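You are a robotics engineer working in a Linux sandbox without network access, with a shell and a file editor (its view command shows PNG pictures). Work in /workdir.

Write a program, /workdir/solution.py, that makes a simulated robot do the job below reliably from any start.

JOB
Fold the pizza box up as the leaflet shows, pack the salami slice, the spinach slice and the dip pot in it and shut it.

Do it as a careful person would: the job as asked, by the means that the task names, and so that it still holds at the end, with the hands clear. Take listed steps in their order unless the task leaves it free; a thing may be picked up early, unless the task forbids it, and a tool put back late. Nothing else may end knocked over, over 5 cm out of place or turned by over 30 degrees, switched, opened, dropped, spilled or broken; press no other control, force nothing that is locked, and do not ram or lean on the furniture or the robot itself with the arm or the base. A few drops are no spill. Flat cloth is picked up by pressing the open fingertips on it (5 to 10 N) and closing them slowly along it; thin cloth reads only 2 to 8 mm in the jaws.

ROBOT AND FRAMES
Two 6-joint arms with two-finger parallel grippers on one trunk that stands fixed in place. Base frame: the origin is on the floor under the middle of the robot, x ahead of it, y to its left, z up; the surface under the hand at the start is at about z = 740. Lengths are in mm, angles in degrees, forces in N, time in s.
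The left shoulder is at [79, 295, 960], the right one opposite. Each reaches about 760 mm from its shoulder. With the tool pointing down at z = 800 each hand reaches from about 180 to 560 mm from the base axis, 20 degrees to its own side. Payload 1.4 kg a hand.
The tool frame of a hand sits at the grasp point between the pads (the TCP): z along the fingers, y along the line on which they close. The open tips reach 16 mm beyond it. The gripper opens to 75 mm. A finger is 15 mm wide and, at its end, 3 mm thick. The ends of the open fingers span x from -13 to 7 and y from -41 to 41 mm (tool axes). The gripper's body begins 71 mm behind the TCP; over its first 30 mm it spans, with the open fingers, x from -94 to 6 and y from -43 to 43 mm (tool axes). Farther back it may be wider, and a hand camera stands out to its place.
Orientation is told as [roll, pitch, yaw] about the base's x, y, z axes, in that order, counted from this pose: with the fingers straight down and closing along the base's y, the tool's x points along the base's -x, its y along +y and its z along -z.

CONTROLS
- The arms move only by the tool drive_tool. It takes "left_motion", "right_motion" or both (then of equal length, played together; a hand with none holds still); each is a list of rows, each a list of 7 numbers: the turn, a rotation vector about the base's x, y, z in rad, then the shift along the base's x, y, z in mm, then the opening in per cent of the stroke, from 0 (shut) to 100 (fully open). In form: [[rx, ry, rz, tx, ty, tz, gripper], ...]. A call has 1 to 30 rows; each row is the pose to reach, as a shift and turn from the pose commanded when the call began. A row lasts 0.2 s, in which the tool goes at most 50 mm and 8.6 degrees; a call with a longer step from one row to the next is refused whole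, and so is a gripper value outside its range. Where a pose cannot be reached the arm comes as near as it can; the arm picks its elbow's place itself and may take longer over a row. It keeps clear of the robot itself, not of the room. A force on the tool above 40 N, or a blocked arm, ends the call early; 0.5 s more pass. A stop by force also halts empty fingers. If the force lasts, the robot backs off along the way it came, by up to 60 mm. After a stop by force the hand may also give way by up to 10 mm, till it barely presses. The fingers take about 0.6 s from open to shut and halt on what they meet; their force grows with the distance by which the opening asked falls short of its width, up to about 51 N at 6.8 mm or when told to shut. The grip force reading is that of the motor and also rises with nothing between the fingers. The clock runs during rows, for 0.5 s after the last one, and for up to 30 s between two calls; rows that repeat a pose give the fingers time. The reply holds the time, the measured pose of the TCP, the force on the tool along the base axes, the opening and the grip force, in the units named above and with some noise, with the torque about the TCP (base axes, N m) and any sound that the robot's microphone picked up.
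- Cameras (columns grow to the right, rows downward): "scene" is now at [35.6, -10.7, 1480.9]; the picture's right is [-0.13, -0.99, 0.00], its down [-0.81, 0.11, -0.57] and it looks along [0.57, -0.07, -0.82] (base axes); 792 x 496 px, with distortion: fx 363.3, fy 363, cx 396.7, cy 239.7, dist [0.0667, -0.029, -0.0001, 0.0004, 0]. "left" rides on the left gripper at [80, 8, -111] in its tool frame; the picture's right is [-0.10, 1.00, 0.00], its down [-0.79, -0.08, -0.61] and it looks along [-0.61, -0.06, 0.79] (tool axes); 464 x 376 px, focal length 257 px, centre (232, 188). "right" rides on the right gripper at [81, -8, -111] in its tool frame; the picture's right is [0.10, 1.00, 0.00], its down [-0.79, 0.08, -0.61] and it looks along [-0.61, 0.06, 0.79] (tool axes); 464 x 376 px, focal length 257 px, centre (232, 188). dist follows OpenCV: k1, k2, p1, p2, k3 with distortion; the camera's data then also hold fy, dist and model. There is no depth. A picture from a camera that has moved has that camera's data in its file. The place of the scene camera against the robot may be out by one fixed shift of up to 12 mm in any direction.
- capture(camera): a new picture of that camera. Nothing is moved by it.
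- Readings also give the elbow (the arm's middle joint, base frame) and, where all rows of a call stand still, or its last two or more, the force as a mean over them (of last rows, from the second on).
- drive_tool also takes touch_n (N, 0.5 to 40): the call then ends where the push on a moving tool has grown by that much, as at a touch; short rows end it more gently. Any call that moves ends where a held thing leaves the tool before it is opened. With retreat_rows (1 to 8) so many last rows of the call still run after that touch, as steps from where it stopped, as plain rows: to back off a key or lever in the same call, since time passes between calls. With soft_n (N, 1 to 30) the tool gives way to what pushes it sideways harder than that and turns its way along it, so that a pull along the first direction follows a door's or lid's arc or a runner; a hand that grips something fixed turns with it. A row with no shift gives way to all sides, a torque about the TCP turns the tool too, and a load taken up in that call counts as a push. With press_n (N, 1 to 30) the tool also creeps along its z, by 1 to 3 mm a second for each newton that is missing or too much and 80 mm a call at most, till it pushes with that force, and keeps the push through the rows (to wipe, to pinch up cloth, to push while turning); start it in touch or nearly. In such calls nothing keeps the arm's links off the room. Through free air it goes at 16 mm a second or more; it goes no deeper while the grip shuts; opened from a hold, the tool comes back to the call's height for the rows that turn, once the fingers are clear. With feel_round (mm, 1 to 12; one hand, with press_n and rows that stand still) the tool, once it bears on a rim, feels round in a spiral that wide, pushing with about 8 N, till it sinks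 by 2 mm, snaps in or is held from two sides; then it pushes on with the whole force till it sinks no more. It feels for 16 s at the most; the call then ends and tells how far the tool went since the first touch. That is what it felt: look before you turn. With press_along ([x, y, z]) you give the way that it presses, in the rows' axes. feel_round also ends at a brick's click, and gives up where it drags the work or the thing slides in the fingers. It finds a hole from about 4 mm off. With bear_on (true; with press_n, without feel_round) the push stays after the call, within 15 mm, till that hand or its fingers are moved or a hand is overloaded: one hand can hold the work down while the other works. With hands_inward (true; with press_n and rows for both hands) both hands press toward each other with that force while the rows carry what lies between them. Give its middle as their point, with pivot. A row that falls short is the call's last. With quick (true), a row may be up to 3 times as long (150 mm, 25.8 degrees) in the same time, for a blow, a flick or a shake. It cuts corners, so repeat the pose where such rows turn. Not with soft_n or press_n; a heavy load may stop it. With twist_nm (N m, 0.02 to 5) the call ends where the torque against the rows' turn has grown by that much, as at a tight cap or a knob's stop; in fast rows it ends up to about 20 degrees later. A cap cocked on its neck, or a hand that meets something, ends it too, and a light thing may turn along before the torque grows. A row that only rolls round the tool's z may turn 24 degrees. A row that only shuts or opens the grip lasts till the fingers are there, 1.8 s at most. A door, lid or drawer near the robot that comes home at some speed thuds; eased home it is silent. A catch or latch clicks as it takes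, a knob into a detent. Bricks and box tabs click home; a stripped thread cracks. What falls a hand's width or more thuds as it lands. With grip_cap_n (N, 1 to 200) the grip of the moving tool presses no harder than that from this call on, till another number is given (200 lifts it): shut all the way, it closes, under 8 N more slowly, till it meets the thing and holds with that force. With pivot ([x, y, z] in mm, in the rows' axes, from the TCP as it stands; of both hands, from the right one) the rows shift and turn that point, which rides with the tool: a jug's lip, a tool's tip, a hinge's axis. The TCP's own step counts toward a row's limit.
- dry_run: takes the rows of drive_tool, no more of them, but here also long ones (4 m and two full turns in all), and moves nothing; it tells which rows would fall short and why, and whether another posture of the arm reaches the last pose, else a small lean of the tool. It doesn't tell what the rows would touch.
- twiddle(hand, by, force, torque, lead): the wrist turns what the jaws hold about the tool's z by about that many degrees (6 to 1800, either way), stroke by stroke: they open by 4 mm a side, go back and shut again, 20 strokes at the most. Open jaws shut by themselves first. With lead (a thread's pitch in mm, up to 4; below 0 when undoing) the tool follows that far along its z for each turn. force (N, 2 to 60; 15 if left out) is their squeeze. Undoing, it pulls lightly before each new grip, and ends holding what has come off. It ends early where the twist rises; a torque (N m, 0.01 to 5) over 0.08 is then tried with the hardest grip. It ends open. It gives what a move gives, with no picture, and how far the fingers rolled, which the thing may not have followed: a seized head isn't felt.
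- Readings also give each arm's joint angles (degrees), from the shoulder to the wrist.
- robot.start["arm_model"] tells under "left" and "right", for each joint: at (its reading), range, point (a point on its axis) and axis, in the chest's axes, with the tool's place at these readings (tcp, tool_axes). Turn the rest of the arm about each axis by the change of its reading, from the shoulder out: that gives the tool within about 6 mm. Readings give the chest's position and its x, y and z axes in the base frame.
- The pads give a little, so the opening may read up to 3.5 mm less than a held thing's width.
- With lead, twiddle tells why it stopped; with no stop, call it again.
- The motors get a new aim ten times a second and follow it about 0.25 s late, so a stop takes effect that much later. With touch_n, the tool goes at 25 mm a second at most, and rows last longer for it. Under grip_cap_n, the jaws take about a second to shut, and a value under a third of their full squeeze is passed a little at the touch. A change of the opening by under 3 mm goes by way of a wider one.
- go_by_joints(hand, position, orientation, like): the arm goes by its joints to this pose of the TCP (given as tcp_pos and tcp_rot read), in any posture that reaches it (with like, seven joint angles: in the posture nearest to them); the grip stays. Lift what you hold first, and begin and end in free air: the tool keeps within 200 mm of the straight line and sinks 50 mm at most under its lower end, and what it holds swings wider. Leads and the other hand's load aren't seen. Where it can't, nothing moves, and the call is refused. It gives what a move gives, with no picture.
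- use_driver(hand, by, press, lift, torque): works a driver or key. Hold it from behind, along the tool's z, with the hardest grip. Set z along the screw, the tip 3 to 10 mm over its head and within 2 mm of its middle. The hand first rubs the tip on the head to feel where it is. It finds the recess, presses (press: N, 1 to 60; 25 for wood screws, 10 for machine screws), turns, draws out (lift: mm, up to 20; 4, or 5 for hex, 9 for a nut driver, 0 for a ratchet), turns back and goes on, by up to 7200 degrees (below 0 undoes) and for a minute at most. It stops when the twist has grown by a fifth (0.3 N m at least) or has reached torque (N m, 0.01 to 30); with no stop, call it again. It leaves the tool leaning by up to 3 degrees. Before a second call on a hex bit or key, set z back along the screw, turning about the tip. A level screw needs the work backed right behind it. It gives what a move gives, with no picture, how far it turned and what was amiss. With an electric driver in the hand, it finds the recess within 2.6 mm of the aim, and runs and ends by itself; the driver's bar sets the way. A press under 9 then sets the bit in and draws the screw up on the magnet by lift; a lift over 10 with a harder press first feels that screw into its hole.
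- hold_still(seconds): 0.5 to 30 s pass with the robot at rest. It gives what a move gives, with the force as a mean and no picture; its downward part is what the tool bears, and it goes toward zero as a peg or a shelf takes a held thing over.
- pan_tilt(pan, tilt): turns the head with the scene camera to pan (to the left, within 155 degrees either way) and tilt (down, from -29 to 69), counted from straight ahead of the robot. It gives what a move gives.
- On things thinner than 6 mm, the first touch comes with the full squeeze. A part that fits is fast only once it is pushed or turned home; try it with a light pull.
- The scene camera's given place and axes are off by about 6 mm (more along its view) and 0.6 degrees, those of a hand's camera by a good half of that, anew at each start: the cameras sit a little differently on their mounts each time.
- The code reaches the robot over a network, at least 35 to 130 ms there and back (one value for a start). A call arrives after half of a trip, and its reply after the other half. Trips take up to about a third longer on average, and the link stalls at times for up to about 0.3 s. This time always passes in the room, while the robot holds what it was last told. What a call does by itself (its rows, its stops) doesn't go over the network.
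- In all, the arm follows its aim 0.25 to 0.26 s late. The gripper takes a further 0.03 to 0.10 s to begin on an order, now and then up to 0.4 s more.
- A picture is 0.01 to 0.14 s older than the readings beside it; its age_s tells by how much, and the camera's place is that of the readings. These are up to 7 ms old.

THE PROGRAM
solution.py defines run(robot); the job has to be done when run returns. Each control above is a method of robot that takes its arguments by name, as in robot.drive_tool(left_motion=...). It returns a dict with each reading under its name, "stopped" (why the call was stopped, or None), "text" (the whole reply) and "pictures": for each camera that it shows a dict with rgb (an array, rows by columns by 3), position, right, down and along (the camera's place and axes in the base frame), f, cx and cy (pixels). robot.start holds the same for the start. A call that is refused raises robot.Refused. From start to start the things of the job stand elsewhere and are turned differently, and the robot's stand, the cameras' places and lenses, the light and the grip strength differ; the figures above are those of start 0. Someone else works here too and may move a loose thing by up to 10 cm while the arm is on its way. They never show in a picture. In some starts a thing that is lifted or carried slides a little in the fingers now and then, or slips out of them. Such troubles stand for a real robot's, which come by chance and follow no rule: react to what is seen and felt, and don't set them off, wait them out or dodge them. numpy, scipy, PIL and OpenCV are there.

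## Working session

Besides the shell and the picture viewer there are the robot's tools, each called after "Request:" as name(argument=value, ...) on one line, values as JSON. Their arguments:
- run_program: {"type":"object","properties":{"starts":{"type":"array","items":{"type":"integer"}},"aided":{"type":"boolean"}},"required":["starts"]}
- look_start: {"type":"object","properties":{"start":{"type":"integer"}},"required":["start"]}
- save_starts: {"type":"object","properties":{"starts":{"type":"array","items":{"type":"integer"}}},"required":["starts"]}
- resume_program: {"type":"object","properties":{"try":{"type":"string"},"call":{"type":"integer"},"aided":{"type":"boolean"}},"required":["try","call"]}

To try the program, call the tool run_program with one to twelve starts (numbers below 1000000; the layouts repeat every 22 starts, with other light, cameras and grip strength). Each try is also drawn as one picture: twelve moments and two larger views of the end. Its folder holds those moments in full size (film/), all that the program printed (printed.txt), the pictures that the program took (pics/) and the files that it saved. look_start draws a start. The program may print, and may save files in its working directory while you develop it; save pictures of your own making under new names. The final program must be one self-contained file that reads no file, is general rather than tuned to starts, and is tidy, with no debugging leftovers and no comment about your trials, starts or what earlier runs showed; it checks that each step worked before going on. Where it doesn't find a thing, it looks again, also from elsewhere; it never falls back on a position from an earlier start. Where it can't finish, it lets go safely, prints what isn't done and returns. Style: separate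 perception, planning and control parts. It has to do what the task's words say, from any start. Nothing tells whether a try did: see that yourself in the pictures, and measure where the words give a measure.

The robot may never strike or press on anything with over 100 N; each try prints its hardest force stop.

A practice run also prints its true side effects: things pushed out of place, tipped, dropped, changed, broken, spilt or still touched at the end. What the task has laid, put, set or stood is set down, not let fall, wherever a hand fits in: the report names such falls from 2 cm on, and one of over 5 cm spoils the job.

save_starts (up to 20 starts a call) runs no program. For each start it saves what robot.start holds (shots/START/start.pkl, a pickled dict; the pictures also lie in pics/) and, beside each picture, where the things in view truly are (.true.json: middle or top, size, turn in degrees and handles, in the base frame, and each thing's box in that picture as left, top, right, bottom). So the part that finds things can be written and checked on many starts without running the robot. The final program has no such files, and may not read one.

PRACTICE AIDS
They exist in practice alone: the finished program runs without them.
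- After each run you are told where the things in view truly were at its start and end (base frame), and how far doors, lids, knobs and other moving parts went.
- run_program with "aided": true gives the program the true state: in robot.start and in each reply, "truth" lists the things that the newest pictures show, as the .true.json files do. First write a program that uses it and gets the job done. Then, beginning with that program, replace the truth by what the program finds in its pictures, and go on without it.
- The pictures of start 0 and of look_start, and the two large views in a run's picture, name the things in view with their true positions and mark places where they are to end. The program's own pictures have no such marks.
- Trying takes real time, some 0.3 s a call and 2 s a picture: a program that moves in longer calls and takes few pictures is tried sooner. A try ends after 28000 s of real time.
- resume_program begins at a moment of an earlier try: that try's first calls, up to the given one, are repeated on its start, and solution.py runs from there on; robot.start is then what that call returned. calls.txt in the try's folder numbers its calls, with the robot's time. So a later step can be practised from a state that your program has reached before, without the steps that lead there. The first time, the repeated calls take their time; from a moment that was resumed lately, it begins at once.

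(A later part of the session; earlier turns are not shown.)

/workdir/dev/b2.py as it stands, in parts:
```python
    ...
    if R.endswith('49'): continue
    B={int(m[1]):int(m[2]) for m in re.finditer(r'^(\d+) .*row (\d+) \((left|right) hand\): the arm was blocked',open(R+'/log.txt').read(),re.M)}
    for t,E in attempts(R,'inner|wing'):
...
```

Request:
run_program(starts=[88,89,91,92,93,96,97,99,102,103,104,108], aided=true)

```text
start 88: the program ran to its end; ended at 2348 s after 883 calls; force stops 0; side effects: none; picture: runs/097_start88/film.png
truly, at the start (base frame, mm): pizza box middle [328.0, 199.0, 741.0], turned 45.0 degrees; salami slice middle [583.0, -88.0, 760.0], turned -50.0 degrees; pizza box inside top [327.0, 200.0, 743.0], turned 45.0 degrees; spinach slice middle [655.0, -33.0, 760.0], turned -56.0 degrees; dip pot middle [722.0, 24.0, 762.0], turned -43.0 degrees; pizza box right side middle [411.0, 281.0, 741.0], turned to 0.0 degrees (shut 90.0, open 0.0); pizza box back wall middle [243.0, 285.0, 741.0], turned to -0.0 degrees (shut 90.0, open 0.0); pizza box front wall middle [414.0, 113.0, 741.0], turned to -0.0 degrees (shut 90.0, open 0.0); pizza box left side middle [246.0, 117.0, 741.0], turned to 0.0 degrees (shut 90.0, open 0.0); pizza box wall top middle [434.0, 94.0, 741.0], turned to -0.0 degrees (shut 90.0, open 0.0); pizza box right back ear middle [325.0, 367.0, 741.0], turned to 0.0 degrees (shut 90.0, open 0.0); pizza box right front ear middle [497.0, 194.0, 741.0], turned to -0.0 degrees (shut 90.0, open 0.0); pizza box left front ear middle [333.0, 31.0, 741.0], turned to -0.0 degrees (shut 90.0, open 0.0); pizza box inner wall middle [453.0, 74.0, 741.0], turned to 0.0 degrees (shut 90.0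, open 0.0); pizza box leaflet middle [551.0, 371.0, 873.0], turned -45.0 degrees; pizza box lid middle [161.0, 367.0, 741.0], turned to 0.0 degrees (shut 90.0, open 0.0)
truly, at the end (base frame, mm): pizza box middle [393.0, 51.0, 741.0], turned 21.0 degrees; salami slice middle [341.0, 60.0, 753.0], turned 112.0 degrees; pizza box inside top [392.0, 53.0, 743.0], turned 21.0 degrees; spinach slice middle [418.0, 92.0, 753.0], turned 111.0 degrees; dip pot middle [405.0, 0.0, 755.0], turned -146.0 degrees
truly, parts that move: pizza box right side turns from 90 (shut) to 0 (open) degrees: 0 at the start, 0 to 141.4 on the way, 89.6 at the end; pizza box back wall turns from 90 (shut) to 0 (open) degrees: -0 at the start, -0.2 to 90.6 on the way, 87.5 at the end; pizza box front wall turns from 90 (shut) to 0 (open) degrees: -0 at the start, -0.4 to 90.6 on the way, 89.6 at the end; pizza box left side turns from 90 (shut) to 0 (open) degrees: 0 at the start, 0 to 141.1 on the way, 89.6 at the end; pizza box wall top turns from 90 (shut) to 0 (open) degrees: -0 at the start, -1.1 to 80.3 on the way, 77.4 at the end; pizza box right back ear turns from 90 (shut) to 0 (open) degrees: 0 at the start, -11.4 to 144.2 on the way, 89.4 at the end; pizza box right front ear turns from 90 (shut) to 0 (open) degrees: -0 at the start, -11.1 to 137 on the way, 89.6 at the end; pizza box left front ear turns from 90 (shut) to 0 (open) degrees: -0 at the start, -10.5 to 142.7 on the way, 89.6 at the end
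The box is folded, packed and shut.

start 89: the program ran to its end; ended at 2089 s after 812 calls; force stops 1, the hardest at 40 N; side effects: none; picture: runs/097_start89/film.png
truly, at the start (base frame, mm): pizza box middle [401.0, 229.0, 741.0], turned 56.0 degrees; salami slice middle [579.0, -32.0, 760.0], turned -115.0 degrees; pizza box inside top [399.0, 230.0, 743.0], turned 56.0 degrees; spinach slice middle [659.0, -73.0, 760.0], turned -121.0 degrees; dip pot middle [739.0, -110.0, 762.0], turned -108.0 degrees; pizza box left side middle [335.0, 133.0, 741.0], turned to 0.0 degrees (shut 90.0, open 0.0); pizza box left front ear middle [436.0, 64.0, 741.0], turned to -0.0 degrees (shut 90.0, open 0.0); pizza box front wall middle [501.0, 161.0, 741.0], turned to -0.0 degrees (shut 90.0, open 0.0); pizza box back wall middle [301.0, 298.0, 741.0], turned to -0.0 degrees (shut 90.0, open 0.0); pizza box wall top middle [524.0, 145.0, 741.0], turned to -0.0 degrees (shut 90.0, open 0.0); pizza box inner wall middle [546.0, 129.0, 741.0], turned to 0.0 degrees (shut 90.0, open 0.0); pizza box right side middle [466.0, 325.0, 741.0], turned to 0.0 degrees (shut 90.0, open 0.0); pizza box right front ear middle [567.0, 256.0, 741.0], turned to -0.0 degrees (shut 90.0, open 0.0); pizza box right back ear middle [367.0, 393.0, 741.0], turned to 0.0 degrees (shut 90.0, open 0.0); pizza box lid middle [205.0, 363.0, 741.0], turned to 0.0 degrees (shut 90.0, open 0.0); pizza box leaflet middle [589.0, 426.0, 873.0], turned -47.0 degrees
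truly, at the end (base frame, mm): pizza box middle [403.0, 92.0, 741.0], turned 19.0 degrees; salami slice middle [354.0, 105.0, 753.0], turned -71.0 degrees; pizza box inside top [403.0, 93.0, 743.0], turned 19.0 degrees; spinach slice middle [435.0, 138.0, 753.0], turned -72.0 degrees; dip pot middle [424.0, 38.0, 755.0], turned -150.0 degrees; pizza box left back ear middle [312.0, 158.0, 766.0], turned to 89.6 degrees (shut 90.0, open 0.0); pizza box back wall middle [371.0, 184.0, 766.0], turned to 87.5 degrees (shut 90.0, open 0.0)
truly, parts that move: pizza box left side turns from 90 (shut) to 0 (open) degrees: 0 at the start, 0 to 143.4 on the way, 89.5 at the end; pizza box left front ear turns from 90 (shut) to 0 (open) degrees: -0 at the start, -16 to 143.9 on the way, 89.6 at the end; pizza box front wall turns from 90 (shut) to 0 (open) degrees: -0 at the start, -1.3 to 90.6 on the way, 89.6 at the end; pizza box back wall turns from 90 (shut) to 0 (open) degrees: -0 at the start, -0.2 to 90.5 on the way, 87.5 at the end; pizza box wall top turns from 90 (shut) to 0 (open) degrees: -0 at the start, -2.6 to 80.8 on the way, 78 at the end; pizza box inner wall turns from 90 (shut) to 0 (open) degrees: 0 at the start, 0 to 122.8 on the way, 101 at the end; pizza box right side turns from 90 (shut) to 0 (open) degrees: 0 at the start, 0 to 143.6 on the way, 89.5 at the end; pizza box right front ear turns from 90 (shut) to 0 (open) degrees: -0 at the start, -16.4 to 142.7 on the way, 89.6 at the end
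The box is folded, packed and shut.

start 91: the program ran to its end; ended at 2098 s after 843 calls; force stops 0; side effects: none; picture: runs/097_start91/film.png
truly, at the start (base frame, mm): pizza box middle [352.0, 240.0, 741.0], turned 75.0 degrees; salami slice middle [653.0, 136.0, 760.0], turned 174.0 degrees; pizza box inside top [350.0, 241.0, 743.0], turned 75.0 degrees; spinach slice middle [639.0, 47.0, 760.0], turned 168.0 degrees; dip pot middle [631.0, -41.0, 762.0], turned -179.0 degrees; pizza box left side middle [322.0, 128.0, 741.0], turned to 0.0 degrees (shut 90.0, open 0.0); pizza box back wall middle [235.0, 271.0, 741.0], turned to -0.0 degrees (shut 90.0, open 0.0); pizza box left back ear middle [205.0, 159.0, 741.0], turned to 0.0 degrees (shut 90.0, open 0.0); pizza box right side middle [382.0, 352.0, 741.0], turned to 0.0 degrees (shut 90.0, open 0.0); pizza box front wall middle [469.0, 209.0, 741.0], turned to -0.0 degrees (shut 90.0, open 0.0); pizza box wall top middle [496.0, 202.0, 741.0], turned to -0.0 degrees (shut 90.0, open 0.0); pizza box left front ear middle [440.0, 96.0, 741.0], turned to -0.0 degrees (shut 90.0, open 0.0); pizza box right back ear middle [265.0, 383.0, 741.0], turned to 0.0 degrees (shut 90.0, open 0.0); pizza box inner wall middle [523.0, 195.0, 741.0], turned to 0.0 degrees (shut 90.0, open 0.0); pizza box right front ear middle [500.0, 321.0, 741.0], turned to -0.0 degrees (shut 90.0, open 0.0); pizza box lid middle [123.0, 301.0, 741.0], turned to 0.0 degrees (shut 90.0, open 0.0)
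truly, at the end (base frame, mm): pizza box middle [412.0, 113.0, 741.0], turned 17.0 degrees; pizza box inside top [412.0, 115.0, 743.0], turned 17.0 degrees; pizza box back wall middle [383.0, 206.0, 766.0], turned to 87.5 degrees (shut 90.0, open 0.0); pizza box lid middle [410.0, 120.0, 788.0], turned to 93.9 degrees (shut 90.0, open 0.0)
truly, parts that move: pizza box left side turns from 90 (shut) to 0 (open) degrees: 0 at the start, 0 to 143.1 on the way, 89.5 at the end; pizza box back wall turns from 90 (shut) to 0 (open) degrees: -0 at the start, -1.2 to 90.5 on the way, 87.5 at the end; pizza box left back ear turns from 90 (shut) to 0 (open) degrees: 0 at the start, -15 to 148.5 on the way, 89.5 at the end; pizza box right side turns from 90 (shut) to 0 (open) degrees: 0 at the start, 0 to 140.9 on the way, 89.5 at the end; pizza box front wall turns from 90 (shut) to 0 (open) degrees: -0 at the start, -0.3 to 90.5 on the way, 89.6 at the end; pizza box wall top turns from 90 (shut) to 0 (open) degrees: -0 at the start, -1.7 to 79.6 on the way, 76.8 at the end; pizza box left front ear turns from 90 (shut) to 0 (open) degrees: -0 at the start, -14.7 to 143.8 on the way, 89.6 at the end; pizza box right back ear turns from 90 (shut) to 0 (open) degrees: 0 at the start, -10.2 to 139.7 on the way, 89.4 at the end
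The box is folded, packed and shut.

start 92: the program ran to its end; ended at 3192 s after 1196 calls; force stops 1, the hardest at 40 N; side effects: none; picture: runs/097_start92/film.png
truly, at the start (base frame, mm): pizza box middle [282.0, 148.0, 741.0], turned 56.0 degrees; salami slice middle [652.0, -135.0, 760.0], turned 66.0 degrees; pizza box inside top [281.0, 149.0, 743.0], turned 56.0 degrees; spinach slice middle [572.0, -94.0, 760.0], turned 60.0 degrees; dip pot middle [491.0, -59.0, 762.0], turned 73.0 degrees; pizza box right side middle [347.0, 245.0, 741.0], turned to 0.0 degrees (shut 90.0, open 0.0); pizza box right front ear middle [448.0, 176.0, 741.0], turned to -0.0 degrees (shut 90.0, open 0.0); pizza box front wall middle [383.0, 81.0, 741.0], turned to -0.0 degrees (shut 90.0, open 0.0); pizza box right back ear middle [246.0, 312.0, 741.0], turned to 0.0 degrees (shut 90.0, open 0.0); pizza box wall top middle [406.0, 65.0, 741.0], turned to -0.0 degrees (shut 90.0, open 0.0); pizza box leaflet middle [475.0, 394.0, 873.0], turned -42.0 degrees; pizza box back wall middle [181.0, 216.0, 741.0], turned to -0.0 degrees (shut 90.0, open 0.0); pizza box inner wall middle [429.0, 50.0, 741.0], turned to 0.0 degrees (shut 90.0, open 0.0); pizza box left side middle [217.0, 52.0, 741.0], turned to 0.0 degrees (shut 90.0, open 0.0); pizza box left front ear middle [319.0, -17.0, 741.0], turned to -0.0 degrees (shut 90.0, open 0.0); pizza box right lid wing middle [142.0, 370.0, 741.0], turned to 0.0 degrees (shut 90.0, open 0.0)
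truly, at the end (base frame, mm): pizza box wall top middle [349.0, 197.0, 791.0], turned to 77.3 degrees (shut 90.0, open 0.0); pizza box leaflet middle [477.0, 396.0, 873.0], turned -42.0 degrees; pizza box front wall middle [349.0, 201.0, 766.0], turned to 89.6 degrees (shut 90.0, open 0.0); pizza box inner wall middle [349.0, 194.0, 768.0], turned to 101.7 degrees (shut 90.0, open 0.0); pizza box lid flap middle [349.0, 189.0, 766.0], turned to 85.8 degrees (shut 90.0, open 0.0); pizza box lid middle [351.0, 97.0, 788.0], turned to 93.9 degrees (shut 90.0, open 0.0)
truly, parts that move: pizza box right side turns from 90 (shut) to 0 (open) degrees: 0 at the start, 0 to 142.9 on the way, 89.5 at the end; pizza box right front ear turns from 90 (shut) to 0 (open) degrees: -0 at the start, -14.3 to 138.8 on the way, 89.6 at the end; pizza box front wall turns from 90 (shut) to 0 (open) degrees: -0 at the start, -0.7 to 90.5 on the way, 89.6 at the end; pizza box right back ear turns from 90 (shut) to 0 (open) degrees: 0 at the start, -14.6 to 149.5 on the way, 89.4 at the end; pizza box wall top turns from 90 (shut) to 0 (open) degrees: -0 at the start, -2 to 80.3 on the way, 77.3 at the end; pizza box back wall turns from 90 (shut) to 0 (open) degrees: -0 at the start, -0.4 to 90.5 on the way, 87.5 at the end; pizza box inner wall turns from 90 (shut) to 0 (open) degrees: 0 at the start, 0 to 121.7 on the way, 101.7 at the end; pizza box left side turns from 90 (shut) to 0 (open) degrees: 0 at the start, 0 to 142.5 on the way, 89.5 at the end
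The box is folded, packed and shut.

start 93: the program ran to its end; ended at 2509 s after 920 calls; force stops 0; side effects: none; picture: runs/097_start93/film.png
truly, at the start (base frame, mm): pizza box middle [345.0, 177.0, 741.0], turned 41.0 degrees; salami slice middle [637.0, -143.0, 760.0], turned 32.0 degrees; pizza box inside top [344.0, 178.0, 743.0], turned 41.0 degrees; spinach slice middle [593.0, -65.0, 760.0], turned 26.0 degrees; dip pot middle [545.0, 9.0, 762.0], turned 39.0 degrees; pizza box left side middle [258.0, 100.0, 741.0], turned to 0.0 degrees (shut 90.0, open 0.0); pizza box back wall middle [265.0, 268.0, 741.0], turned to -0.0 degrees (shut 90.0, open 0.0); pizza box right side middle [433.0, 254.0, 741.0], turned to 0.0 degrees (shut 90.0, open 0.0); pizza box front wall middle [426.0, 86.0, 741.0], turned to -0.0 degrees (shut 90.0, open 0.0); pizza box left front ear middle [339.0, 9.0, 741.0], turned to -0.0 degrees (shut 90.0, open 0.0); pizza box right back ear middle [353.0, 344.0, 741.0], turned to 0.0 degrees (shut 90.0, open 0.0); pizza box wall top middle [444.0, 65.0, 741.0], turned to -0.0 degrees (shut 90.0, open 0.0); pizza box lid middle [188.0, 355.0, 741.0], turned to 0.0 degrees (shut 90.0, open 0.0); pizza box inner wall middle [462.0, 45.0, 741.0], turned to 0.0 degrees (shut 90.0, open 0.0); pizza box right front ear middle [513.0, 162.0, 741.0], turned to -0.0 degrees (shut 90.0, open 0.0); pizza box right lid wing middle [266.0, 428.0, 741.0], turned to 0.0 degrees (shut 90.0, open 0.0)
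truly, at the end (base frame, mm): pizza box middle [409.0, 148.0, 741.0], turned 18.0 degrees; pizza box left back ear middle [319.0, 217.0, 766.0], turned to 89.4 degrees (shut 90.0, open 0.0); pizza box back wall middle [379.0, 241.0, 766.0], turned to 87.5 degrees (shut 90.0, open 0.0); pizza box lid middle [407.0, 155.0, 788.0], turned to 93.7 degrees (shut 90.0, open 0.0); pizza box left lid wing middle [327.0, 126.0, 769.0], turned to 94.8 degrees (shut 90.0, open 0.0)
truly, parts that move: pizza box left side turns from 90 (shut) to 0 (open) degrees: 0 at the start, 0 to 142.1 on the way, 89.5 at the end; pizza box back wall turns from 90 (shut) to 0 (open) degrees: -0 at the start, -0.2 to 90.5 on the way, 87.5 at the end; pizza box right side turns from 90 (shut) to 0 (open) degrees: 0 at the start, 0 to 143.3 on the way, 89.5 at the end; pizza box front wall turns from 90 (shut) to 0 (open) degrees: -0 at the start, -0.3 to 90.6 on the way, 89.7 at the end; pizza box left front ear turns from 90 (shut) to 0 (open) degrees: -0 at the start, -12.7 to 143.7 on the way, 89.6 at the end; pizza box right back ear turns from 90 (shut) to 0 (open) degrees: 0 at the start, -16.2 to 147.6 on the way, 89.6 at the end; pizza box wall top turns from 90 (shut) to 0 (open) degrees: -0 at the start, -1.2 to 80.2 on the way, 72.2 at the end; pizza box lid turns from 90 (shut) to 0 (open) degrees: 0 at the start, -0.3 to 93.7 on the way, 93.7 at the end
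The box is folded, packed and shut.

start 96: the program ran to its end; ended at 2487 s after 887 calls; force stops 0; side effects: none; picture: runs/097_start96/film.png
truly, at the start (base frame, mm): pizza box middle [391.0, 165.0, 741.0], turned 40.0 degrees; salami slice middle [681.0, -9.0, 760.0], turned 133.0 degrees; pizza box inside top [389.0, 166.0, 743.0], turned 40.0 degrees; spinach slice middle [612.0, -67.0, 760.0], turned 127.0 degrees; dip pot middle [547.0, -127.0, 762.0], turned 140.0 degrees; pizza box back wall middle [312.0, 258.0, 741.0], turned to -0.0 degrees (shut 90.0, open 0.0); pizza box left back ear middle [224.0, 182.0, 741.0], turned to 0.0 degrees (shut 90.0, open 0.0); pizza box left side middle [302.0, 90.0, 741.0], turned to 0.0 degrees (shut 90.0, open 0.0); pizza box right back ear middle [401.0, 332.0, 741.0], turned to 0.0 degrees (shut 90.0, open 0.0); pizza box right side middle [479.0, 240.0, 741.0], turned to 0.0 degrees (shut 90.0, open 0.0); pizza box lid middle [237.0, 346.0, 741.0], turned to 0.0 degrees (shut 90.0, open 0.0); pizza box left front ear middle [381.0, -3.0, 741.0], turned to -0.0 degrees (shut 90.0, open 0.0); pizza box front wall middle [469.0, 72.0, 741.0], turned to -0.0 degrees (shut 90.0, open 0.0); pizza box left lid wing middle [154.0, 280.0, 741.0], turned to 0.0 degrees (shut 90.0, open 0.0); pizza box wall top middle [487.0, 51.0, 741.0], turned to -0.0 degrees (shut 90.0, open 0.0); pizza box right lid wing middle [316.0, 417.0, 741.0], turned to 0.0 degrees (shut 90.0, open 0.0)
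truly, at the end (base frame, mm): pizza box middle [430.0, 34.0, 741.0], turned 27.0 degrees; salami slice middle [454.0, 81.0, 753.0], turned -64.0 degrees; pizza box inside top [430.0, 36.0, 743.0], turned 27.0 degrees; spinach slice middle [380.0, 41.0, 753.0], turned -63.0 degrees; dip pot middle [455.0, -18.0, 755.0], turned -26.0 degrees
truly, parts that move: pizza box back wall turns from 90 (shut) to 0 (open) degrees: -0 at the start, -0.7 to 90.8 on the way, 87.5 at the end; pizza box left back ear turns from 90 (shut) to 0 (open) degrees: 0 at the start, -9.9 to 148.6 on the way, 89.5 at the end; pizza box left side turns from 90 (shut) to 0 (open) degrees: 0 at the start, 0 to 140.8 on the way, 89.5 at the end; pizza box right back ear turns from 90 (shut) to 0 (open) degrees: 0 at the start, -0.4 to 147.7 on the way, 89.4 at the end; pizza box right side turns from 90 (shut) to 0 (open) degrees: 0 at the start, 0 to 142.7 on the way, 89.5 at the end; pizza box lid turns from 90 (shut) to 0 (open) degrees: 0 at the start, -0.4 to 94 on the way, 94 at the end; pizza box left front ear turns from 90 (shut) to 0 (open) degrees: -0 at the start, -9.7 to 143.2 on the way, 89.6 at the end; pizza box front wall turns from 90 (shut) to 0 (open) degrees: -0 at the start, -0.6 to 91 on the way, 89.5 at the end
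The box is folded, packed and shut.

start 97: the program ran to its end; ended at 2891 s after 1125 calls; force stops 2, the hardest at 40 N; side effects: none; picture: runs/097_start97/film.png
truly, at the start (base frame, mm): pizza box middle [342.0, 168.0, 741.0], turned 25.0 degrees; salami slice middle [680.0, -197.0, 760.0], turned 70.0 degrees; pizza box inside top [342.0, 170.0, 743.0], turned 25.0 degrees; spinach slice middle [597.0, -162.0, 760.0], turned 64.0 degrees; dip pot middle [514.0, -132.0, 762.0], turned 77.0 degrees; pizza box right side middle [448.0, 217.0, 741.0], turned to 0.0 degrees (shut 90.0, open 0.0); pizza box back wall middle [291.0, 278.0, 741.0], turned to -0.0 degrees (shut 90.0, open 0.0); pizza box front wall middle [393.0, 58.0, 741.0], turned to -0.0 degrees (shut 90.0, open 0.0); pizza box left side middle [237.0, 119.0, 741.0], turned to 0.0 degrees (shut 90.0, open 0.0); pizza box right back ear middle [397.0, 327.0, 741.0], turned to 0.0 degrees (shut 90.0, open 0.0); pizza box wall top middle [405.0, 33.0, 741.0], turned to -0.0 degrees (shut 90.0, open 0.0); pizza box right front ear middle [499.0, 106.0, 741.0], turned to -0.0 degrees (shut 90.0, open 0.0); pizza box left back ear middle [186.0, 229.0, 741.0], turned to 0.0 degrees (shut 90.0, open 0.0); pizza box left front ear middle [289.0, 8.0, 741.0], turned to -0.0 degrees (shut 90.0, open 0.0); pizza box inner wall middle [417.0, 8.0, 741.0], turned to 0.0 degrees (shut 90.0, open 0.0); pizza box lid middle [242.0, 383.0, 741.0], turned to 0.0 degrees (shut 90.0, open 0.0)
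truly, at the end (base frame, mm): pizza box middle [415.0, 60.0, 741.0], turned 27.0 degrees; salami slice middle [444.0, 105.0, 753.0], turned -63.0 degrees; pizza box inside top [415.0, 61.0, 743.0], turned 27.0 degrees; spinach slice middle [369.0, 58.0, 753.0], turned 117.0 degrees; dip pot middle [443.0, 10.0, 755.0], turned 40.0 degrees
truly, parts that move: pizza box right side turns from 90 (shut) to 0 (open) degrees: 0 at the start, -0.1 to 141.6 on the way, 89.5 at the end; pizza box back wall turns from 90 (shut) to 0 (open) degrees: -0 at the start, -0.9 to 90.5 on the way, 87.5 at the end; pizza box front wall turns from 90 (shut) to 0 (open) degrees: -0 at the start, -1.9 to 90.6 on the way, 89.6 at the end; pizza box left side turns from 90 (shut) to 0 (open) degrees: 0 at the start, 0 to 140.5 on the way, 89.5 at the end; pizza box right back ear turns from 90 (shut) to 0 (open) degrees: 0 at the start, -1.2 to 142.3 on the way, 89.4 at the end; pizza box wall top turns from 90 (shut) to 0 (open) degrees: -0 at the start, -3.7 to 79.9 on the way, 77.1 at the end; pizza box right front ear turns from 90 (shut) to 0 (open) degrees: -0 at the start, -11.2 to 141.6 on the way, 89.6 at the end; pizza box left back ear turns from 90 (shut) to 0 (open) degrees: 0 at the start, -9.5 to 146.8 on the way, 89.4 at the end
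The box is folded, packed and shut.

start 99: the program ran to its end; ended at 2253 s after 863 calls; force stops 0; side effects: none; picture: runs/097_start99/film.png
truly, at the start (base frame, mm): pizza box middle [355.0, 139.0, 741.0], turned 27.0 degrees; salami slice middle [687.0, -49.0, 760.0], turned 132.0 degrees; pizza box inside top [354.0, 141.0, 743.0], turned 27.0 degrees; spinach slice middle [617.0, -105.0, 760.0], turned 126.0 degrees; dip pot middle [552.0, -165.0, 762.0], turned 139.0 degrees; pizza box left side middle [251.0, 87.0, 741.0], turned to 0.0 degrees (shut 90.0, open 0.0); pizza box left front ear middle [307.0, -22.0, 741.0], turned to -0.0 degrees (shut 90.0, open 0.0); pizza box left back ear middle [197.0, 195.0, 741.0], turned to 0.0 degrees (shut 90.0, open 0.0); pizza box front wall middle [410.0, 31.0, 741.0], turned to -0.0 degrees (shut 90.0, open 0.0); pizza box back wall middle [300.0, 248.0, 741.0], turned to -0.0 degrees (shut 90.0, open 0.0); pizza box wall top middle [422.0, 6.0, 741.0], turned to -0.0 degrees (shut 90.0, open 0.0); pizza box inner wall middle [435.0, -18.0, 741.0], turned to 0.0 degrees (shut 90.0, open 0.0); pizza box right side middle [458.0, 192.0, 741.0], turned to 0.0 degrees (shut 90.0, open 0.0); pizza box left lid wing middle [151.0, 306.0, 741.0], turned to 0.0 degrees (shut 90.0, open 0.0); pizza box right front ear middle [514.0, 83.0, 741.0], turned to -0.0 degrees (shut 90.0, open 0.0); pizza box right back ear middle [404.0, 300.0, 741.0], turned to 0.0 degrees (shut 90.0, open 0.0)
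truly, at the end (base frame, mm): pizza box inside top [390.0, 20.0, 743.0], turned 26.0 degrees
truly, parts that move: pizza box left side turns from 90 (shut) to 0 (open) degrees: 0 at the start, 0 to 140.6 on the way, 89.5 at the end; pizza box left front ear turns from 90 (shut) to 0 (open) degrees: -0 at the start, -9.4 to 143.5 on the way, 89.6 at the end; pizza box left back ear turns from 90 (shut) to 0 (open) degrees: 0 at the start, -9.7 to 146.8 on the way, 89.5 at the end; pizza box front wall turns from 90 (shut) to 0 (open) degrees: -0 at the start, -0.5 to 91.2 on the way, 89.6 at the end; pizza box back wall turns from 90 (shut) to 0 (open) degrees: -0 at the start, -1 to 90.6 on the way, 87.5 at the end; pizza box wall top turns from 90 (shut) to 0 (open) degrees: -0 at the start, -1.3 to 79.6 on the way, 77.3 at the end; pizza box inner wall turns from 90 (shut) to 0 (open) degrees: 0 at the start, 0 to 122.9 on the way, 101.8 at the end; pizza box right side turns from 90 (shut) to 0 (open) degrees: 0 at the start, 0 to 141.8 on the way, 89.5 at the end
The box is folded, packed and shut.

start 102: the program ran to its end; ended at 1839 s after 590 calls; force stops 0; side effects: none; picture: runs/097_start102/film.png
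truly, at the start (base frame, mm): pizza box middle [397.0, 80.0, 741.0], turned 58.0 degrees; salami slice middle [682.0, -104.0, 760.0], turned -2.0 degrees; pizza box inside top [395.0, 81.0, 743.0], turned 58.0 degrees; spinach slice middle [690.0, -14.0, 760.0], turned -8.0 degrees; dip pot middle [693.0, 74.0, 762.0], turned 5.0 degrees; pizza box left front ear middle [441.0, -83.0, 741.0], turned to -0.0 degrees (shut 90.0, open 0.0); pizza box right back ear middle [355.0, 242.0, 741.0], turned to 0.0 degrees (shut 90.0, open 0.0); pizza box left side middle [336.0, -19.0, 741.0], turned to 0.0 degrees (shut 90.0, open 0.0); pizza box back wall middle [294.0, 144.0, 741.0], turned to -0.0 degrees (shut 90.0, open 0.0); pizza box right lid wing middle [247.0, 297.0, 741.0], turned to 0.0 degrees (shut 90.0, open 0.0); pizza box right side middle [458.0, 179.0, 741.0], turned to 0.0 degrees (shut 90.0, open 0.0); pizza box lid middle [195.0, 204.0, 741.0], turned to 0.0 degrees (shut 90.0, open 0.0); pizza box front wall middle [500.0, 17.0, 741.0], turned to -0.0 degrees (shut 90.0, open 0.0); pizza box wall top middle [524.0, 2.0, 741.0], turned to -0.0 degrees (shut 90.0, open 0.0); pizza box left back ear middle [233.0, 44.0, 741.0], turned to 0.0 degrees (shut 90.0, open 0.0); pizza box inner wall middle [547.0, -12.0, 741.0], turned to 0.0 degrees (shut 90.0, open 0.0)
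truly, at the end (base frame, mm): pizza box middle [429.0, 67.0, 741.0], turned 15.0 degrees; salami slice middle [682.0, -104.0, 760.0], turned -2.0 degrees; pizza box inside top [428.0, 69.0, 743.0], turned 15.0 degrees; spinach slice middle [690.0, -14.0, 760.0], turned -8.0 degrees; dip pot middle [693.0, 74.0, 762.0], turned 5.0 degrees; pizza box left lid wing middle [263.0, 271.0, 742.0], turned to 0.2 degrees (shut 90.0, open 0.0); pizza box left back ear middle [337.0, 138.0, 771.0], turned to 90.5 degrees (shut 90.0, open 0.0); pizza box lid middle [366.0, 296.0, 742.0], turned to -0.0 degrees (shut 90.0, open 0.0)
truly, parts that move: pizza box left front ear turns from 90 (shut) to 0 (open) degrees: -0 at the start, -9.1 to 143.1 on the way, 84.6 at the end; pizza box right back ear turns from 90 (shut) to 0 (open) degrees: 0 at the start, -12.5 to 0.3 on the way, 0.2 at the end; pizza box left side turns from 90 (shut) to 0 (open) degrees: 0 at the start, 0 to 140.5 on the way, 78.7 at the end; pizza box back wall turns from 90 (shut) to 0 (open) degrees: -0 at the start, -0.2 to 0.2 on the way, 0 at the end; pizza box right lid wing turns from 90 (shut) to 0 (open) degrees: 0 at the start, 0 to 0.1 on the way, 0.1 at the end; pizza box right side turns from 90 (shut) to 0 (open) degrees: 0 at the start, 0 to 141.9 on the way, 84.1 at the end; pizza box lid turns from 90 (shut) to 0 (open) degrees: 0 at the start, -0.1 to 0 on the way, -0 at the end; pizza box front wall turns from 90 (shut) to 0 (open) degrees: -0 at the start, -0.3 to 90.6 on the way, 50.7 at the end
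Not done: fold the left back ear, and what comes after it (the box cannot be made out).

start 103: the program ran to its end; ended at 2298 s after 882 calls; force stops 0; side effects: none; picture: runs/097_start103/film.png
truly, at the start (base frame, mm): pizza box middle [322.0, 103.0, 741.0], turned 24.0 degrees; salami slice middle [590.0, -319.0, 760.0], turned 62.0 degrees; pizza box inside top [322.0, 104.0, 743.0], turned 24.0 degrees; spinach slice middle [513.0, -273.0, 760.0], turned 56.0 degrees; dip pot middle [435.0, -232.0, 762.0], turned 69.0 degrees; pizza box left side middle [216.0, 55.0, 741.0], turned to 0.0 degrees (shut 90.0, open 0.0); pizza box left front ear middle [267.0, -57.0, 741.0], turned to -0.0 degrees (shut 90.0, open 0.0); pizza box front wall middle [372.0, -8.0, 741.0], turned to -0.0 degrees (shut 90.0, open 0.0); pizza box left back ear middle [167.0, 165.0, 741.0], turned to 0.0 degrees (shut 90.0, open 0.0); pizza box wall top middle [384.0, -33.0, 741.0], turned to -0.0 degrees (shut 90.0, open 0.0); pizza box back wall middle [272.0, 213.0, 741.0], turned to -0.0 degrees (shut 90.0, open 0.0); pizza box inner wall middle [395.0, -58.0, 741.0], turned to 0.0 degrees (shut 90.0, open 0.0); pizza box right side middle [428.0, 150.0, 741.0], turned to 0.0 degrees (shut 90.0, open 0.0); pizza box right front ear middle [478.0, 39.0, 741.0], turned to -0.0 degrees (shut 90.0, open 0.0); pizza box right back ear middle [378.0, 260.0, 741.0], turned to 0.0 degrees (shut 90.0, open 0.0); dark wooden board middle [515.0, -274.0, 745.0], turned 59.0 degrees
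truly, at the end (base frame, mm): pizza box middle [380.0, -36.0, 741.0], turned 11.0 degrees; salami slice middle [333.0, -19.0, 753.0], turned 101.0 degrees; pizza box inside top [380.0, -34.0, 743.0], turned 11.0 degrees; spinach slice middle [418.0, 1.0, 753.0], turned 101.0 degrees; dip pot middle [393.0, -92.0, 755.0], turned -159.0 degrees; pizza box wall top middle [398.0, -128.0, 791.0], turned to 77.4 degrees (shut 90.0, open 0.0)
truly, parts that move: pizza box left side turns from 90 (shut) to 0 (open) degrees: 0 at the start, 0 to 141.4 on the way, 89.5 at the end; pizza box left front ear turns from 90 (shut) to 0 (open) degrees: -0 at the start, -11.1 to 143.4 on the way, 89.6 at the end; pizza box front wall turns from 90 (shut) to 0 (open) degrees: -0 at the start, -0.3 to 90.6 on the way, 89.6 at the end; pizza box left back ear turns from 90 (shut) to 0 (open) degrees: 0 at the start, -11.4 to 148.1 on the way, 89.6 at the end; pizza box wall top turns from 90 (shut) to 0 (open) degrees: -0 at the start, -0.9 to 80.1 on the way, 77.4 at the end; pizza box back wall turns from 90 (shut) to 0 (open) degrees: -0 at the start, -0.9 to 90.6 on the way, 87.5 at the end; pizza box inner wall turns from 90 (shut) to 0 (open) degrees: 0 at the start, 0 to 122 on the way, 101.6 at the end; pizza box right side turns from 90 (shut) to 0 (open) degrees: 0 at the start, 0 to 141.9 on the way, 89.5 at the end
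The box is folded, packed and shut.

start 104: the program ran to its end; ended at 167 s after 55 calls; force stops 0; side effects: none; picture: runs/097_start104/film.png
truly, at the start (base frame, mm): pizza box middle [396.0, 28.0, 741.0], turned 29.0 degrees; salami slice middle [472.0, -278.0, 760.0], turned -94.0 degrees; pizza box inside top [395.0, 30.0, 743.0], turned 29.0 degrees; spinach slice middle [561.0, -289.0, 760.0], turned -100.0 degrees; dip pot middle [649.0, -295.0, 762.0], turned -87.0 degrees; pizza box left side middle [294.0, -28.0, 741.0], turned to 0.0 degrees (shut 90.0, open 0.0); pizza box left back ear middle [235.0, 77.0, 741.0], turned to 0.0 degrees (shut 90.0, open 0.0); pizza box left front ear middle [354.0, -135.0, 741.0], turned to -0.0 degrees (shut 90.0, open 0.0); pizza box back wall middle [336.0, 134.0, 741.0], turned to -0.0 degrees (shut 90.0, open 0.0); pizza box left lid wing middle [186.0, 187.0, 741.0], turned to 0.0 degrees (shut 90.0, open 0.0); pizza box inner wall middle [482.0, -126.0, 741.0], turned to -0.0 degrees (shut 90.0, open 0.0); pizza box wall top middle [468.0, -102.0, 741.0], turned to -0.0 degrees (shut 90.0, open 0.0); pizza box front wall middle [455.0, -78.0, 741.0], turned to -0.0 degrees (shut 90.0, open 0.0); pizza box lid middle [280.0, 235.0, 741.0], turned to 0.0 degrees (shut 90.0, open 0.0); pizza box right side middle [497.0, 85.0, 741.0], turned to 0.0 degrees (shut 90.0, open 0.0); pizza box right back ear middle [438.0, 190.0, 741.0], turned to 0.0 degrees (shut 90.0, open 0.0)
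truly, at the end (base frame, mm): pizza box middle [396.0, 28.0, 741.0], turned 29.0 degrees; salami slice middle [472.0, -278.0, 760.0], turned -94.0 degrees; pizza box inside top [395.0, 30.0, 743.0], turned 29.0 degrees; spinach slice middle [561.0, -289.0, 760.0], turned -100.0 degrees; dip pot middle [649.0, -295.0, 762.0], turned -87.0 degrees; pizza box lid flap middle [226.0, 333.0, 741.0], turned to 0.0 degrees (shut 90.0, open 0.0); pizza box lid middle [280.0, 235.0, 741.0], turned to 0.0 degrees (shut 90.0, open 0.0); pizza box right lid wing middle [371.0, 290.0, 741.0], turned to 0.0 degrees (shut 90.0, open 0.0)
truly, parts that move: pizza box left side turns from 90 (shut) to 0 (open) degrees: 0 at the start, 0 to 0 on the way, 0 at the end; pizza box left back ear turns from 90 (shut) to 0 (open) degrees: 0 at the start, 0 to 0 on the way, 0 at the end; pizza box left front ear turns from 90 (shut) to 0 (open) degrees: -0 at the start, -0 to -0 on the way, -0 at the end; pizza box back wall turns from 90 (shut) to 0 (open) degrees: -0 at the start, -0 to -0 on the way, -0 at the end; pizza box left lid wing turns from 90 (shut) to 0 (open) degrees: 0 at the start, 0 to 0 on the way, 0 at the end; pizza box inner wall turns from 90 (shut) to 0 (open) degrees: -0 at the start, -0 to -0 on the way, -0 at the end; pizza box wall top turns from 90 (shut) to 0 (open) degrees: -0 at the start, -0 to -0 on the way, -0 at the end; pizza box front wall turns from 90 (shut) to 0 (open) degrees: -0 at the start, -0 to -0 on the way, -0 at the end
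Not done: find the things on the table, and what comes after it (the box, the leaflet or the board was not found).

start 108: the program ran to its end; ended at 2237 s after 852 calls; force stops 2, the hardest at 40 N; side effects: none; picture: runs/097_start108/film.png
truly, at the start (base frame, mm): pizza box middle [429.0, 125.0, 741.0], turned 64.0 degrees; salami slice middle [699.0, -28.0, 760.0], turned 158.0 degrees; pizza box inside top [428.0, 126.0, 743.0], turned 64.0 degrees; spinach slice middle [660.0, -110.0, 760.0], turned 152.0 degrees; dip pot middle [626.0, -191.0, 762.0], turned 165.0 degrees; pizza box back wall middle [321.0, 179.0, 741.0], turned to -0.0 degrees (shut 90.0, open 0.0); pizza box left back ear middle [270.0, 75.0, 741.0], turned to 0.0 degrees (shut 90.0, open 0.0); pizza box left side middle [378.0, 21.0, 741.0], turned to 0.0 degrees (shut 90.0, open 0.0); pizza box lid middle [217.0, 231.0, 741.0], turned to 0.0 degrees (shut 90.0, open 0.0); pizza box left lid wing middle [167.0, 137.0, 741.0], turned to 0.0 degrees (shut 90.0, open 0.0); pizza box right back ear middle [373.0, 283.0, 741.0], turned to 0.0 degrees (shut 90.0, open 0.0); pizza box right side middle [481.0, 229.0, 741.0], turned to 0.0 degrees (shut 90.0, open 0.0); pizza box right lid wing middle [261.0, 327.0, 741.0], turned to 0.0 degrees (shut 90.0, open 0.0); pizza box front wall middle [538.0, 72.0, 741.0], turned to -0.0 degrees (shut 90.0, open 0.0); pizza box left front ear middle [487.0, -33.0, 741.0], turned to -0.0 degrees (shut 90.0, open 0.0); pizza box lid flap middle [117.0, 280.0, 741.0], turned to 0.0 degrees (shut 90.0, open 0.0)
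truly, at the end (base frame, mm): pizza box middle [431.0, -3.0, 741.0], turned 19.0 degrees; salami slice middle [461.0, 38.0, 753.0], turned -72.0 degrees; pizza box inside top [430.0, -2.0, 743.0], turned 19.0 degrees; spinach slice middle [385.0, 14.0, 753.0], turned -72.0 degrees; dip pot middle [448.0, -52.0, 755.0], turned 70.0 degrees
truly, parts that move: pizza box back wall turns from 90 (shut) to 0 (open) degrees: -0 at the start, -0.5 to 90.6 on the way, 87.5 at the end; pizza box left back ear turns from 90 (shut) to 0 (open) degrees: 0 at the start, -9.7 to 148.1 on the way, 89.4 at the end; pizza box left side turns from 90 (shut) to 0 (open) degrees: 0 at the start, 0 to 140.7 on the way, 89.5 at the end; pizza box lid turns from 90 (shut) to 0 (open) degrees: 0 at the start, -0.1 to 93.9 on the way, 93.9 at the end; pizza box left lid wing turns from 90 (shut) to 0 (open) degrees: 0 at the start, 0 to 165.5 on the way, 95.7 at the end; pizza box right back ear turns from 90 (shut) to 0 (open) degrees: 0 at the start, -11.9 to 147.4 on the way, 89.5 at the end; pizza box right side turns from 90 (shut) to 0 (open) degrees: 0 at the start, 0 to 141.6 on the way, 89.5 at the end; pizza box right lid wing turns from 90 (shut) to 0 (open) degrees: 0 at the start, 0 to 163.6 on the way, 92.3 at the end
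The box is folded, packed and shut.
```

```bash
cd /workdir/dev; ./ov 97
```

```text
102 ls:5 rs:5 iw:2 lfe:1 rfe:2 fw:1@318 lbe:8@363 P9
103 ls:10@24 rs:5 iw:2 lfe:1 rfe:1 fw:1@336 lbe:2 rbe:2 lf:4 llw:5 rlw:6@618 l:2@714 pack0:2@755 pack1:1@784 pack2:1@810 pack3:4@837 P3
104 P1
108 ls:5 rs:6@118 iw:2 lfe:1 rfe:2 fw:1@327 lbe:2 rbe:1 lf:5 llw:5 rlw:5 l:1@667 pack0:2@690 pack1:1@720 pack2:1@746 pack3:5@786 P4
88 ls:5 rs:5 iw:2 lfe:1 rfe:2 fw:1@263 lbe:2 rbe:2 lf:4 llw:5 rlw:5 l:1@628 pack0:2@698 pack1:1@731 pack2:3@756 pack3:4@813 P1
89 ls:5 rs:5 iw:4 lfe:1 rfe:2 fw:1@306 lbe:2 rbe:1 lf:4 llw:6@518 rlw:5 l:1@661 pack0:2@683 pack1:1@714 pack2:1@741 pack3:4@769 P2
91 ls:5 rs:6@98 iw:3 lfe:2 rfe:2 fw:1@332 lbe:2 rbe:1 lf:4 llw:5 rlw:6@587 l:1@673 pack0:2@694 pack1:1@739 pack2:1@762 pack3:4@787 P1
92 ls:8@24 rs:6@176 iw:2 lfe:1 rfe:2 fw:1@358 lbe:2 rbe:2 lf:6@503 llw:5 rlw:9@748 l:2@904 pack0:2@999 pack1:1@1045 pack2:2@1073 pack3:4@1123 P2
93 ls:5 rs:6@107 iw:2 lfe:1 rfe:4 fw:1@333 lbe:1 rbe:3 lf:4 llw:5 rlw:5 l:2@702 pack0:2@758 pack1:1@789 pack2:1@833 pack3:4@872 P5
96 ls:5 rs:5 iw:2 lfe:1 rfe:2 fw:1@270 lbe:3 rbe:2 lf:4 llw:4 rlw:5 l:3@622 pack0:3@682 pack1:1@768 pack2:1@804 pack3:4@830 P4
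97 ls:5 rs:13@99 iw:6@311 lfe:3 rfe:2 fw:1@516 lbe:3 rbe:2 lf:4 llw:5 rlw:6@842 l:1@922 pack0:2@962 pack1:1@989 pack2:2@1016 pack3:4@1081 P5
99 ls:5 rs:6@104 iw:2 lfe:1 rfe:2 fw:1@287 lbe:2 rbe:2 lf:4 llw:4 rlw:5 l:1@641 pack0:2@670 pack1:2@703 pack2:2@746 pack3:4@821 P3
```

```bash
cd /workdir/dev; ./lf 97 104 | cut -c1-200; ./lf 97 102 318 400 | cut -c1-190
```

```text
0 pb=396,28,29
S 18 l321/326~2 l490/504~10 l235/246~1 l143/148~1 r327/349~2 r225/227~2 r292/313~4 r193/205~10 err -1,2,0.2
FIX 241,-440,-91.0 726,36,-92.6 None
S 36 l350/353~0 l339/351~1 l319/329~0 l142/144~0 r233/253~1 r180/182~2 r268/280~0 r272/282~1 err -1,2,0.1
FIX 236,-442,-91.0 725,34,-92.6 None
S 54 l330/337~0 l368/380~1 l226/235~0 l151/154~0 r349/379~1 r196/199~0 r301/328~1 r174/178~2 err -1,2,0.2
FIX 236,-442,-91.0 729,34,-92.6 None
PRINT Not done: find the things on the table, and what comes after it (the box, the leaflet or the board was not found).
== 318 roll the front wall clock 763
A right 8.5 cost 4.0 6s
R 321 l69/70~0 err -3,1,0.0
R 324 r166/186~1 err -3,2,0.5
327 l g0/35 F-1,1,17 @-51,67,4 r g0/45 F-1,-1,1 @-37,-81,89 lfe=88 fw=84 wt=8 iw=34 rfe=88
328 l g0/36 F0,0,18 @-52,68,3 r g24/46 F-4,-2,18 @-40,-86,37 lfe=90 ls=84 rs=84 fw=90 wt=20 iw=115 rfe=90
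329 l g0/36 F0,1,17 @-51,68,3 r g9/17 F2,0,9 @-43,-90,20 ls=88 rs=88 fw=91 wt=55 iw=123
330 l g0/36 F-1,0,0 @-54,68,72 pb=332,120,30 fw=90 wt=58 iw=121 stopped in row 7 (right hand): the held thing left the tool; the commanded pose is now the measured one
331 l g0/36 F-5,6,-4 @96,-73,244 wt=59 iw=120
R 334 l71/77~0 err -1,2,0.1
341 l g0/35 F0,0,4 @73,-90,55 wt=60
342 pb=331,120,30
344 iw=119
346 wt=61
349 l g0/35 F1,1,21 @74,-90,51 iw=118
351 l g0/35 F1,-1,24 @73,-90,51 wt=62 iw=117
352 wt=64 iw=116
353 l g0/35 F-1,2,26 @74,-89,50 wt=67 iw=113
354 wt=72 iw=108
355 l g0/36 F2,-3,-1 @70,-90,91 wt=73
357 r g70/0 F-1,0,-1 @-39,-89,73 wt=71
M 363 r110/113~0 l143/167~0 r152/154~0 l103/122~1 r107/109~0 l144/168~0 err -2,-1,0.0 fw 92(90) wt 42(71) iw 106(108)
== 363 fold the left back ear clock 875
ST 10.8 430,60,30.0
SL left [-92.02357219 -40.          31.49543085] 9 430,60,30.0
R 365 l78/85~0 err -2,1,-0.0 wt 79(71) iw 100(108)
370 l g2/58 F0,1,1 @-94,-39,31 lfe=86 ls=89 rs=84 fw=52 wt=40 iw=70 rfe=85
371 l g24/0 F-2,3,-2 @-93,-38,96 pb=431,63,30 lfe=85 ls=80 fw=51
TROUBLE the box cannot be made out
== 387 fold the left back ear clock 979
A left 10.8 cost 10.2 1s
R 389 l106/140~0 r100/280~3 l106/140~0 r100/280~3 l106/140~0 r100/280~3 r50/100~2 l106/140~0 r100/280~3 r50/101~2 r140/266~5 r55/115~0 l113/234~25 r157/278~5 r24/96~2 l11
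R 392 l35/91~0 err -0,-2,0.2 fw 89(51) wt 79(40) iw 100(70) ls 89(80)
398 l g12/0 F1,0,0 @-95,125,32 r g0/44 F2,1,11 @49,-2,2 lbe=2
399 l g2/58 F0,0,1 @-96,126,32 ls=85 lbe=0
400 l g2/58 F-2,1,1 @-64,102,35 r g0/44 F1,0,10 @49,-2,2 lbe=75
```

```bash
cd /workdir/runs; grep -H "stopped in\|out of reach\|TROUBLE\|PRINT Trying" 097_*/log.txt | grep -v "left the tool\|a move ended early\|start102" | sed 's/.*_start//; s/\/log.txt//; s/; the commanded.*//; s/(the readings.*//; s/approached as far as the arm can//; s/the force on the tool passed its limit/FORCE/; s/ F[-0-9,]* / /g' | cut -c1-200
```

```text
103:76 l g59/0 @-121,-51,5 left hand out of reach, : row 5 (row 5: the arm would meet the robot's body; short by 14.0 mm and 2.0 degrees)
103:77 l g74/0 @-115,-52,7 left hand out of reach, : row 3 (row 3: the arm would meet the robot's body; short by 3.0 mm and 0.0 degrees)
103:90 l g58/0 @-124,-51,2 left hand out of reach, : row 5 (row 5: the arm would meet the robot's body; short by 9.0 mm and 1.0 degrees)
103:91 l g75/0 @-118,-51,4 left hand out of reach, : row 6 (row 6: the arm would meet the robot's body; short by 4.0 mm and 0.0 degrees)
108:58 l g50/0 @-112,3,24 pb=428,121,64 ls=27 stopped in row 2 (left hand): FORCE at 40 N 
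108:188 l g72/0 @83,4,4 pb=399,171,65 stopped in row 8 (left hand): FORCE at 40 N 
108:TROUBLE the box is not where it was
89:573 l g72/0 @-91,230,7 pb=405,108,21 stopped in row 8 (left hand): FORCE at 40 N 
92:184 l g44/0 @119,-1,3 pb=300,146,57 stopped in row 5 (left hand): FORCE at 40 N 
93:248 l g36/0 @97,-121,60 r g0/46 @53,47,7 stopped in row 2 (right hand): the arm was blocked (hand on something outside)
93:249 l g74/0 @98,-124,91 r g0/46 @53,47,6 pb=356,203,44 stopped in row 10 (right hand): the arm was blocked (hand on something outside)
93:250 r g0/46 @4,40,40 pb=355,202,44 right hand out of reach, : row 10 (row 10: the arm would meet the other arm; short by 23.0 mm and 0.0 degrees) the right forearm leant on something, up to 6 N
93:265 l g36/0 @96,-122,61 r g0/46 @54,47,6 stopped in row 2 (right hand): the arm was blocked (hand on something outside)
93:266 l g75/0 @98,-125,92 r g0/46 @52,47,5 pb=355,202,44 stopped in row 10 (right hand): the arm was blocked (hand on something outside)
93:267 r g0/46 @6,41,40 pb=355,201,44 right hand out of reach, : row 9 (row 9: the arm would meet the other arm; short by 4.0 mm and 0.0 degrees)
93:434 l g36/0 @97,132,58 r g0/46 @54,-48,9 stopped in row 2 (right hand): the arm was blocked (hand on something outside)
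93:435 l g74/0 @105,132,145 r g0/46 @53,-49,9 pb=450,174,71 stopped in row 13 (right hand): the arm was blocked
93:451 l g36/0 @98,132,58 r g0/46 @55,-46,9 stopped in row 2 (right hand): the arm was blocked (hand on something outside)
93:452 l g75/0 @108,134,145 r g0/46 @56,-45,9 pb=449,172,71 stopped in row 13 (right hand): the arm was blocked (hand on something outside)
96:TROUBLE the box cannot be made out
96:PRINT Trying to fold the right back ear: the box is not where it was.
96:PRINT Trying to raise the lid: the box is not where it was.
97:51 l g47/0 @-111,-51,25 pb=340,166,24 ls=27 stopped in row 2 (left hand): FORCE at 40 N 
97:278 l g46/0 @110,3,22 pb=321,161,23 rs=35 stopped in row 2 (left hand): FORCE at 40 N 
97:PRINT Trying to fold the left front ear: the ear is not in the jaws.
97:PRINT Trying to fold the left back ear: the box is not where it was.
99:204 l g20/0 @-1,-167,14 iw=4 stopped in row 7 (left hand): the arm was blocked (hand on something outside)
99:TROUBLE the spinach slice is not where it was
```

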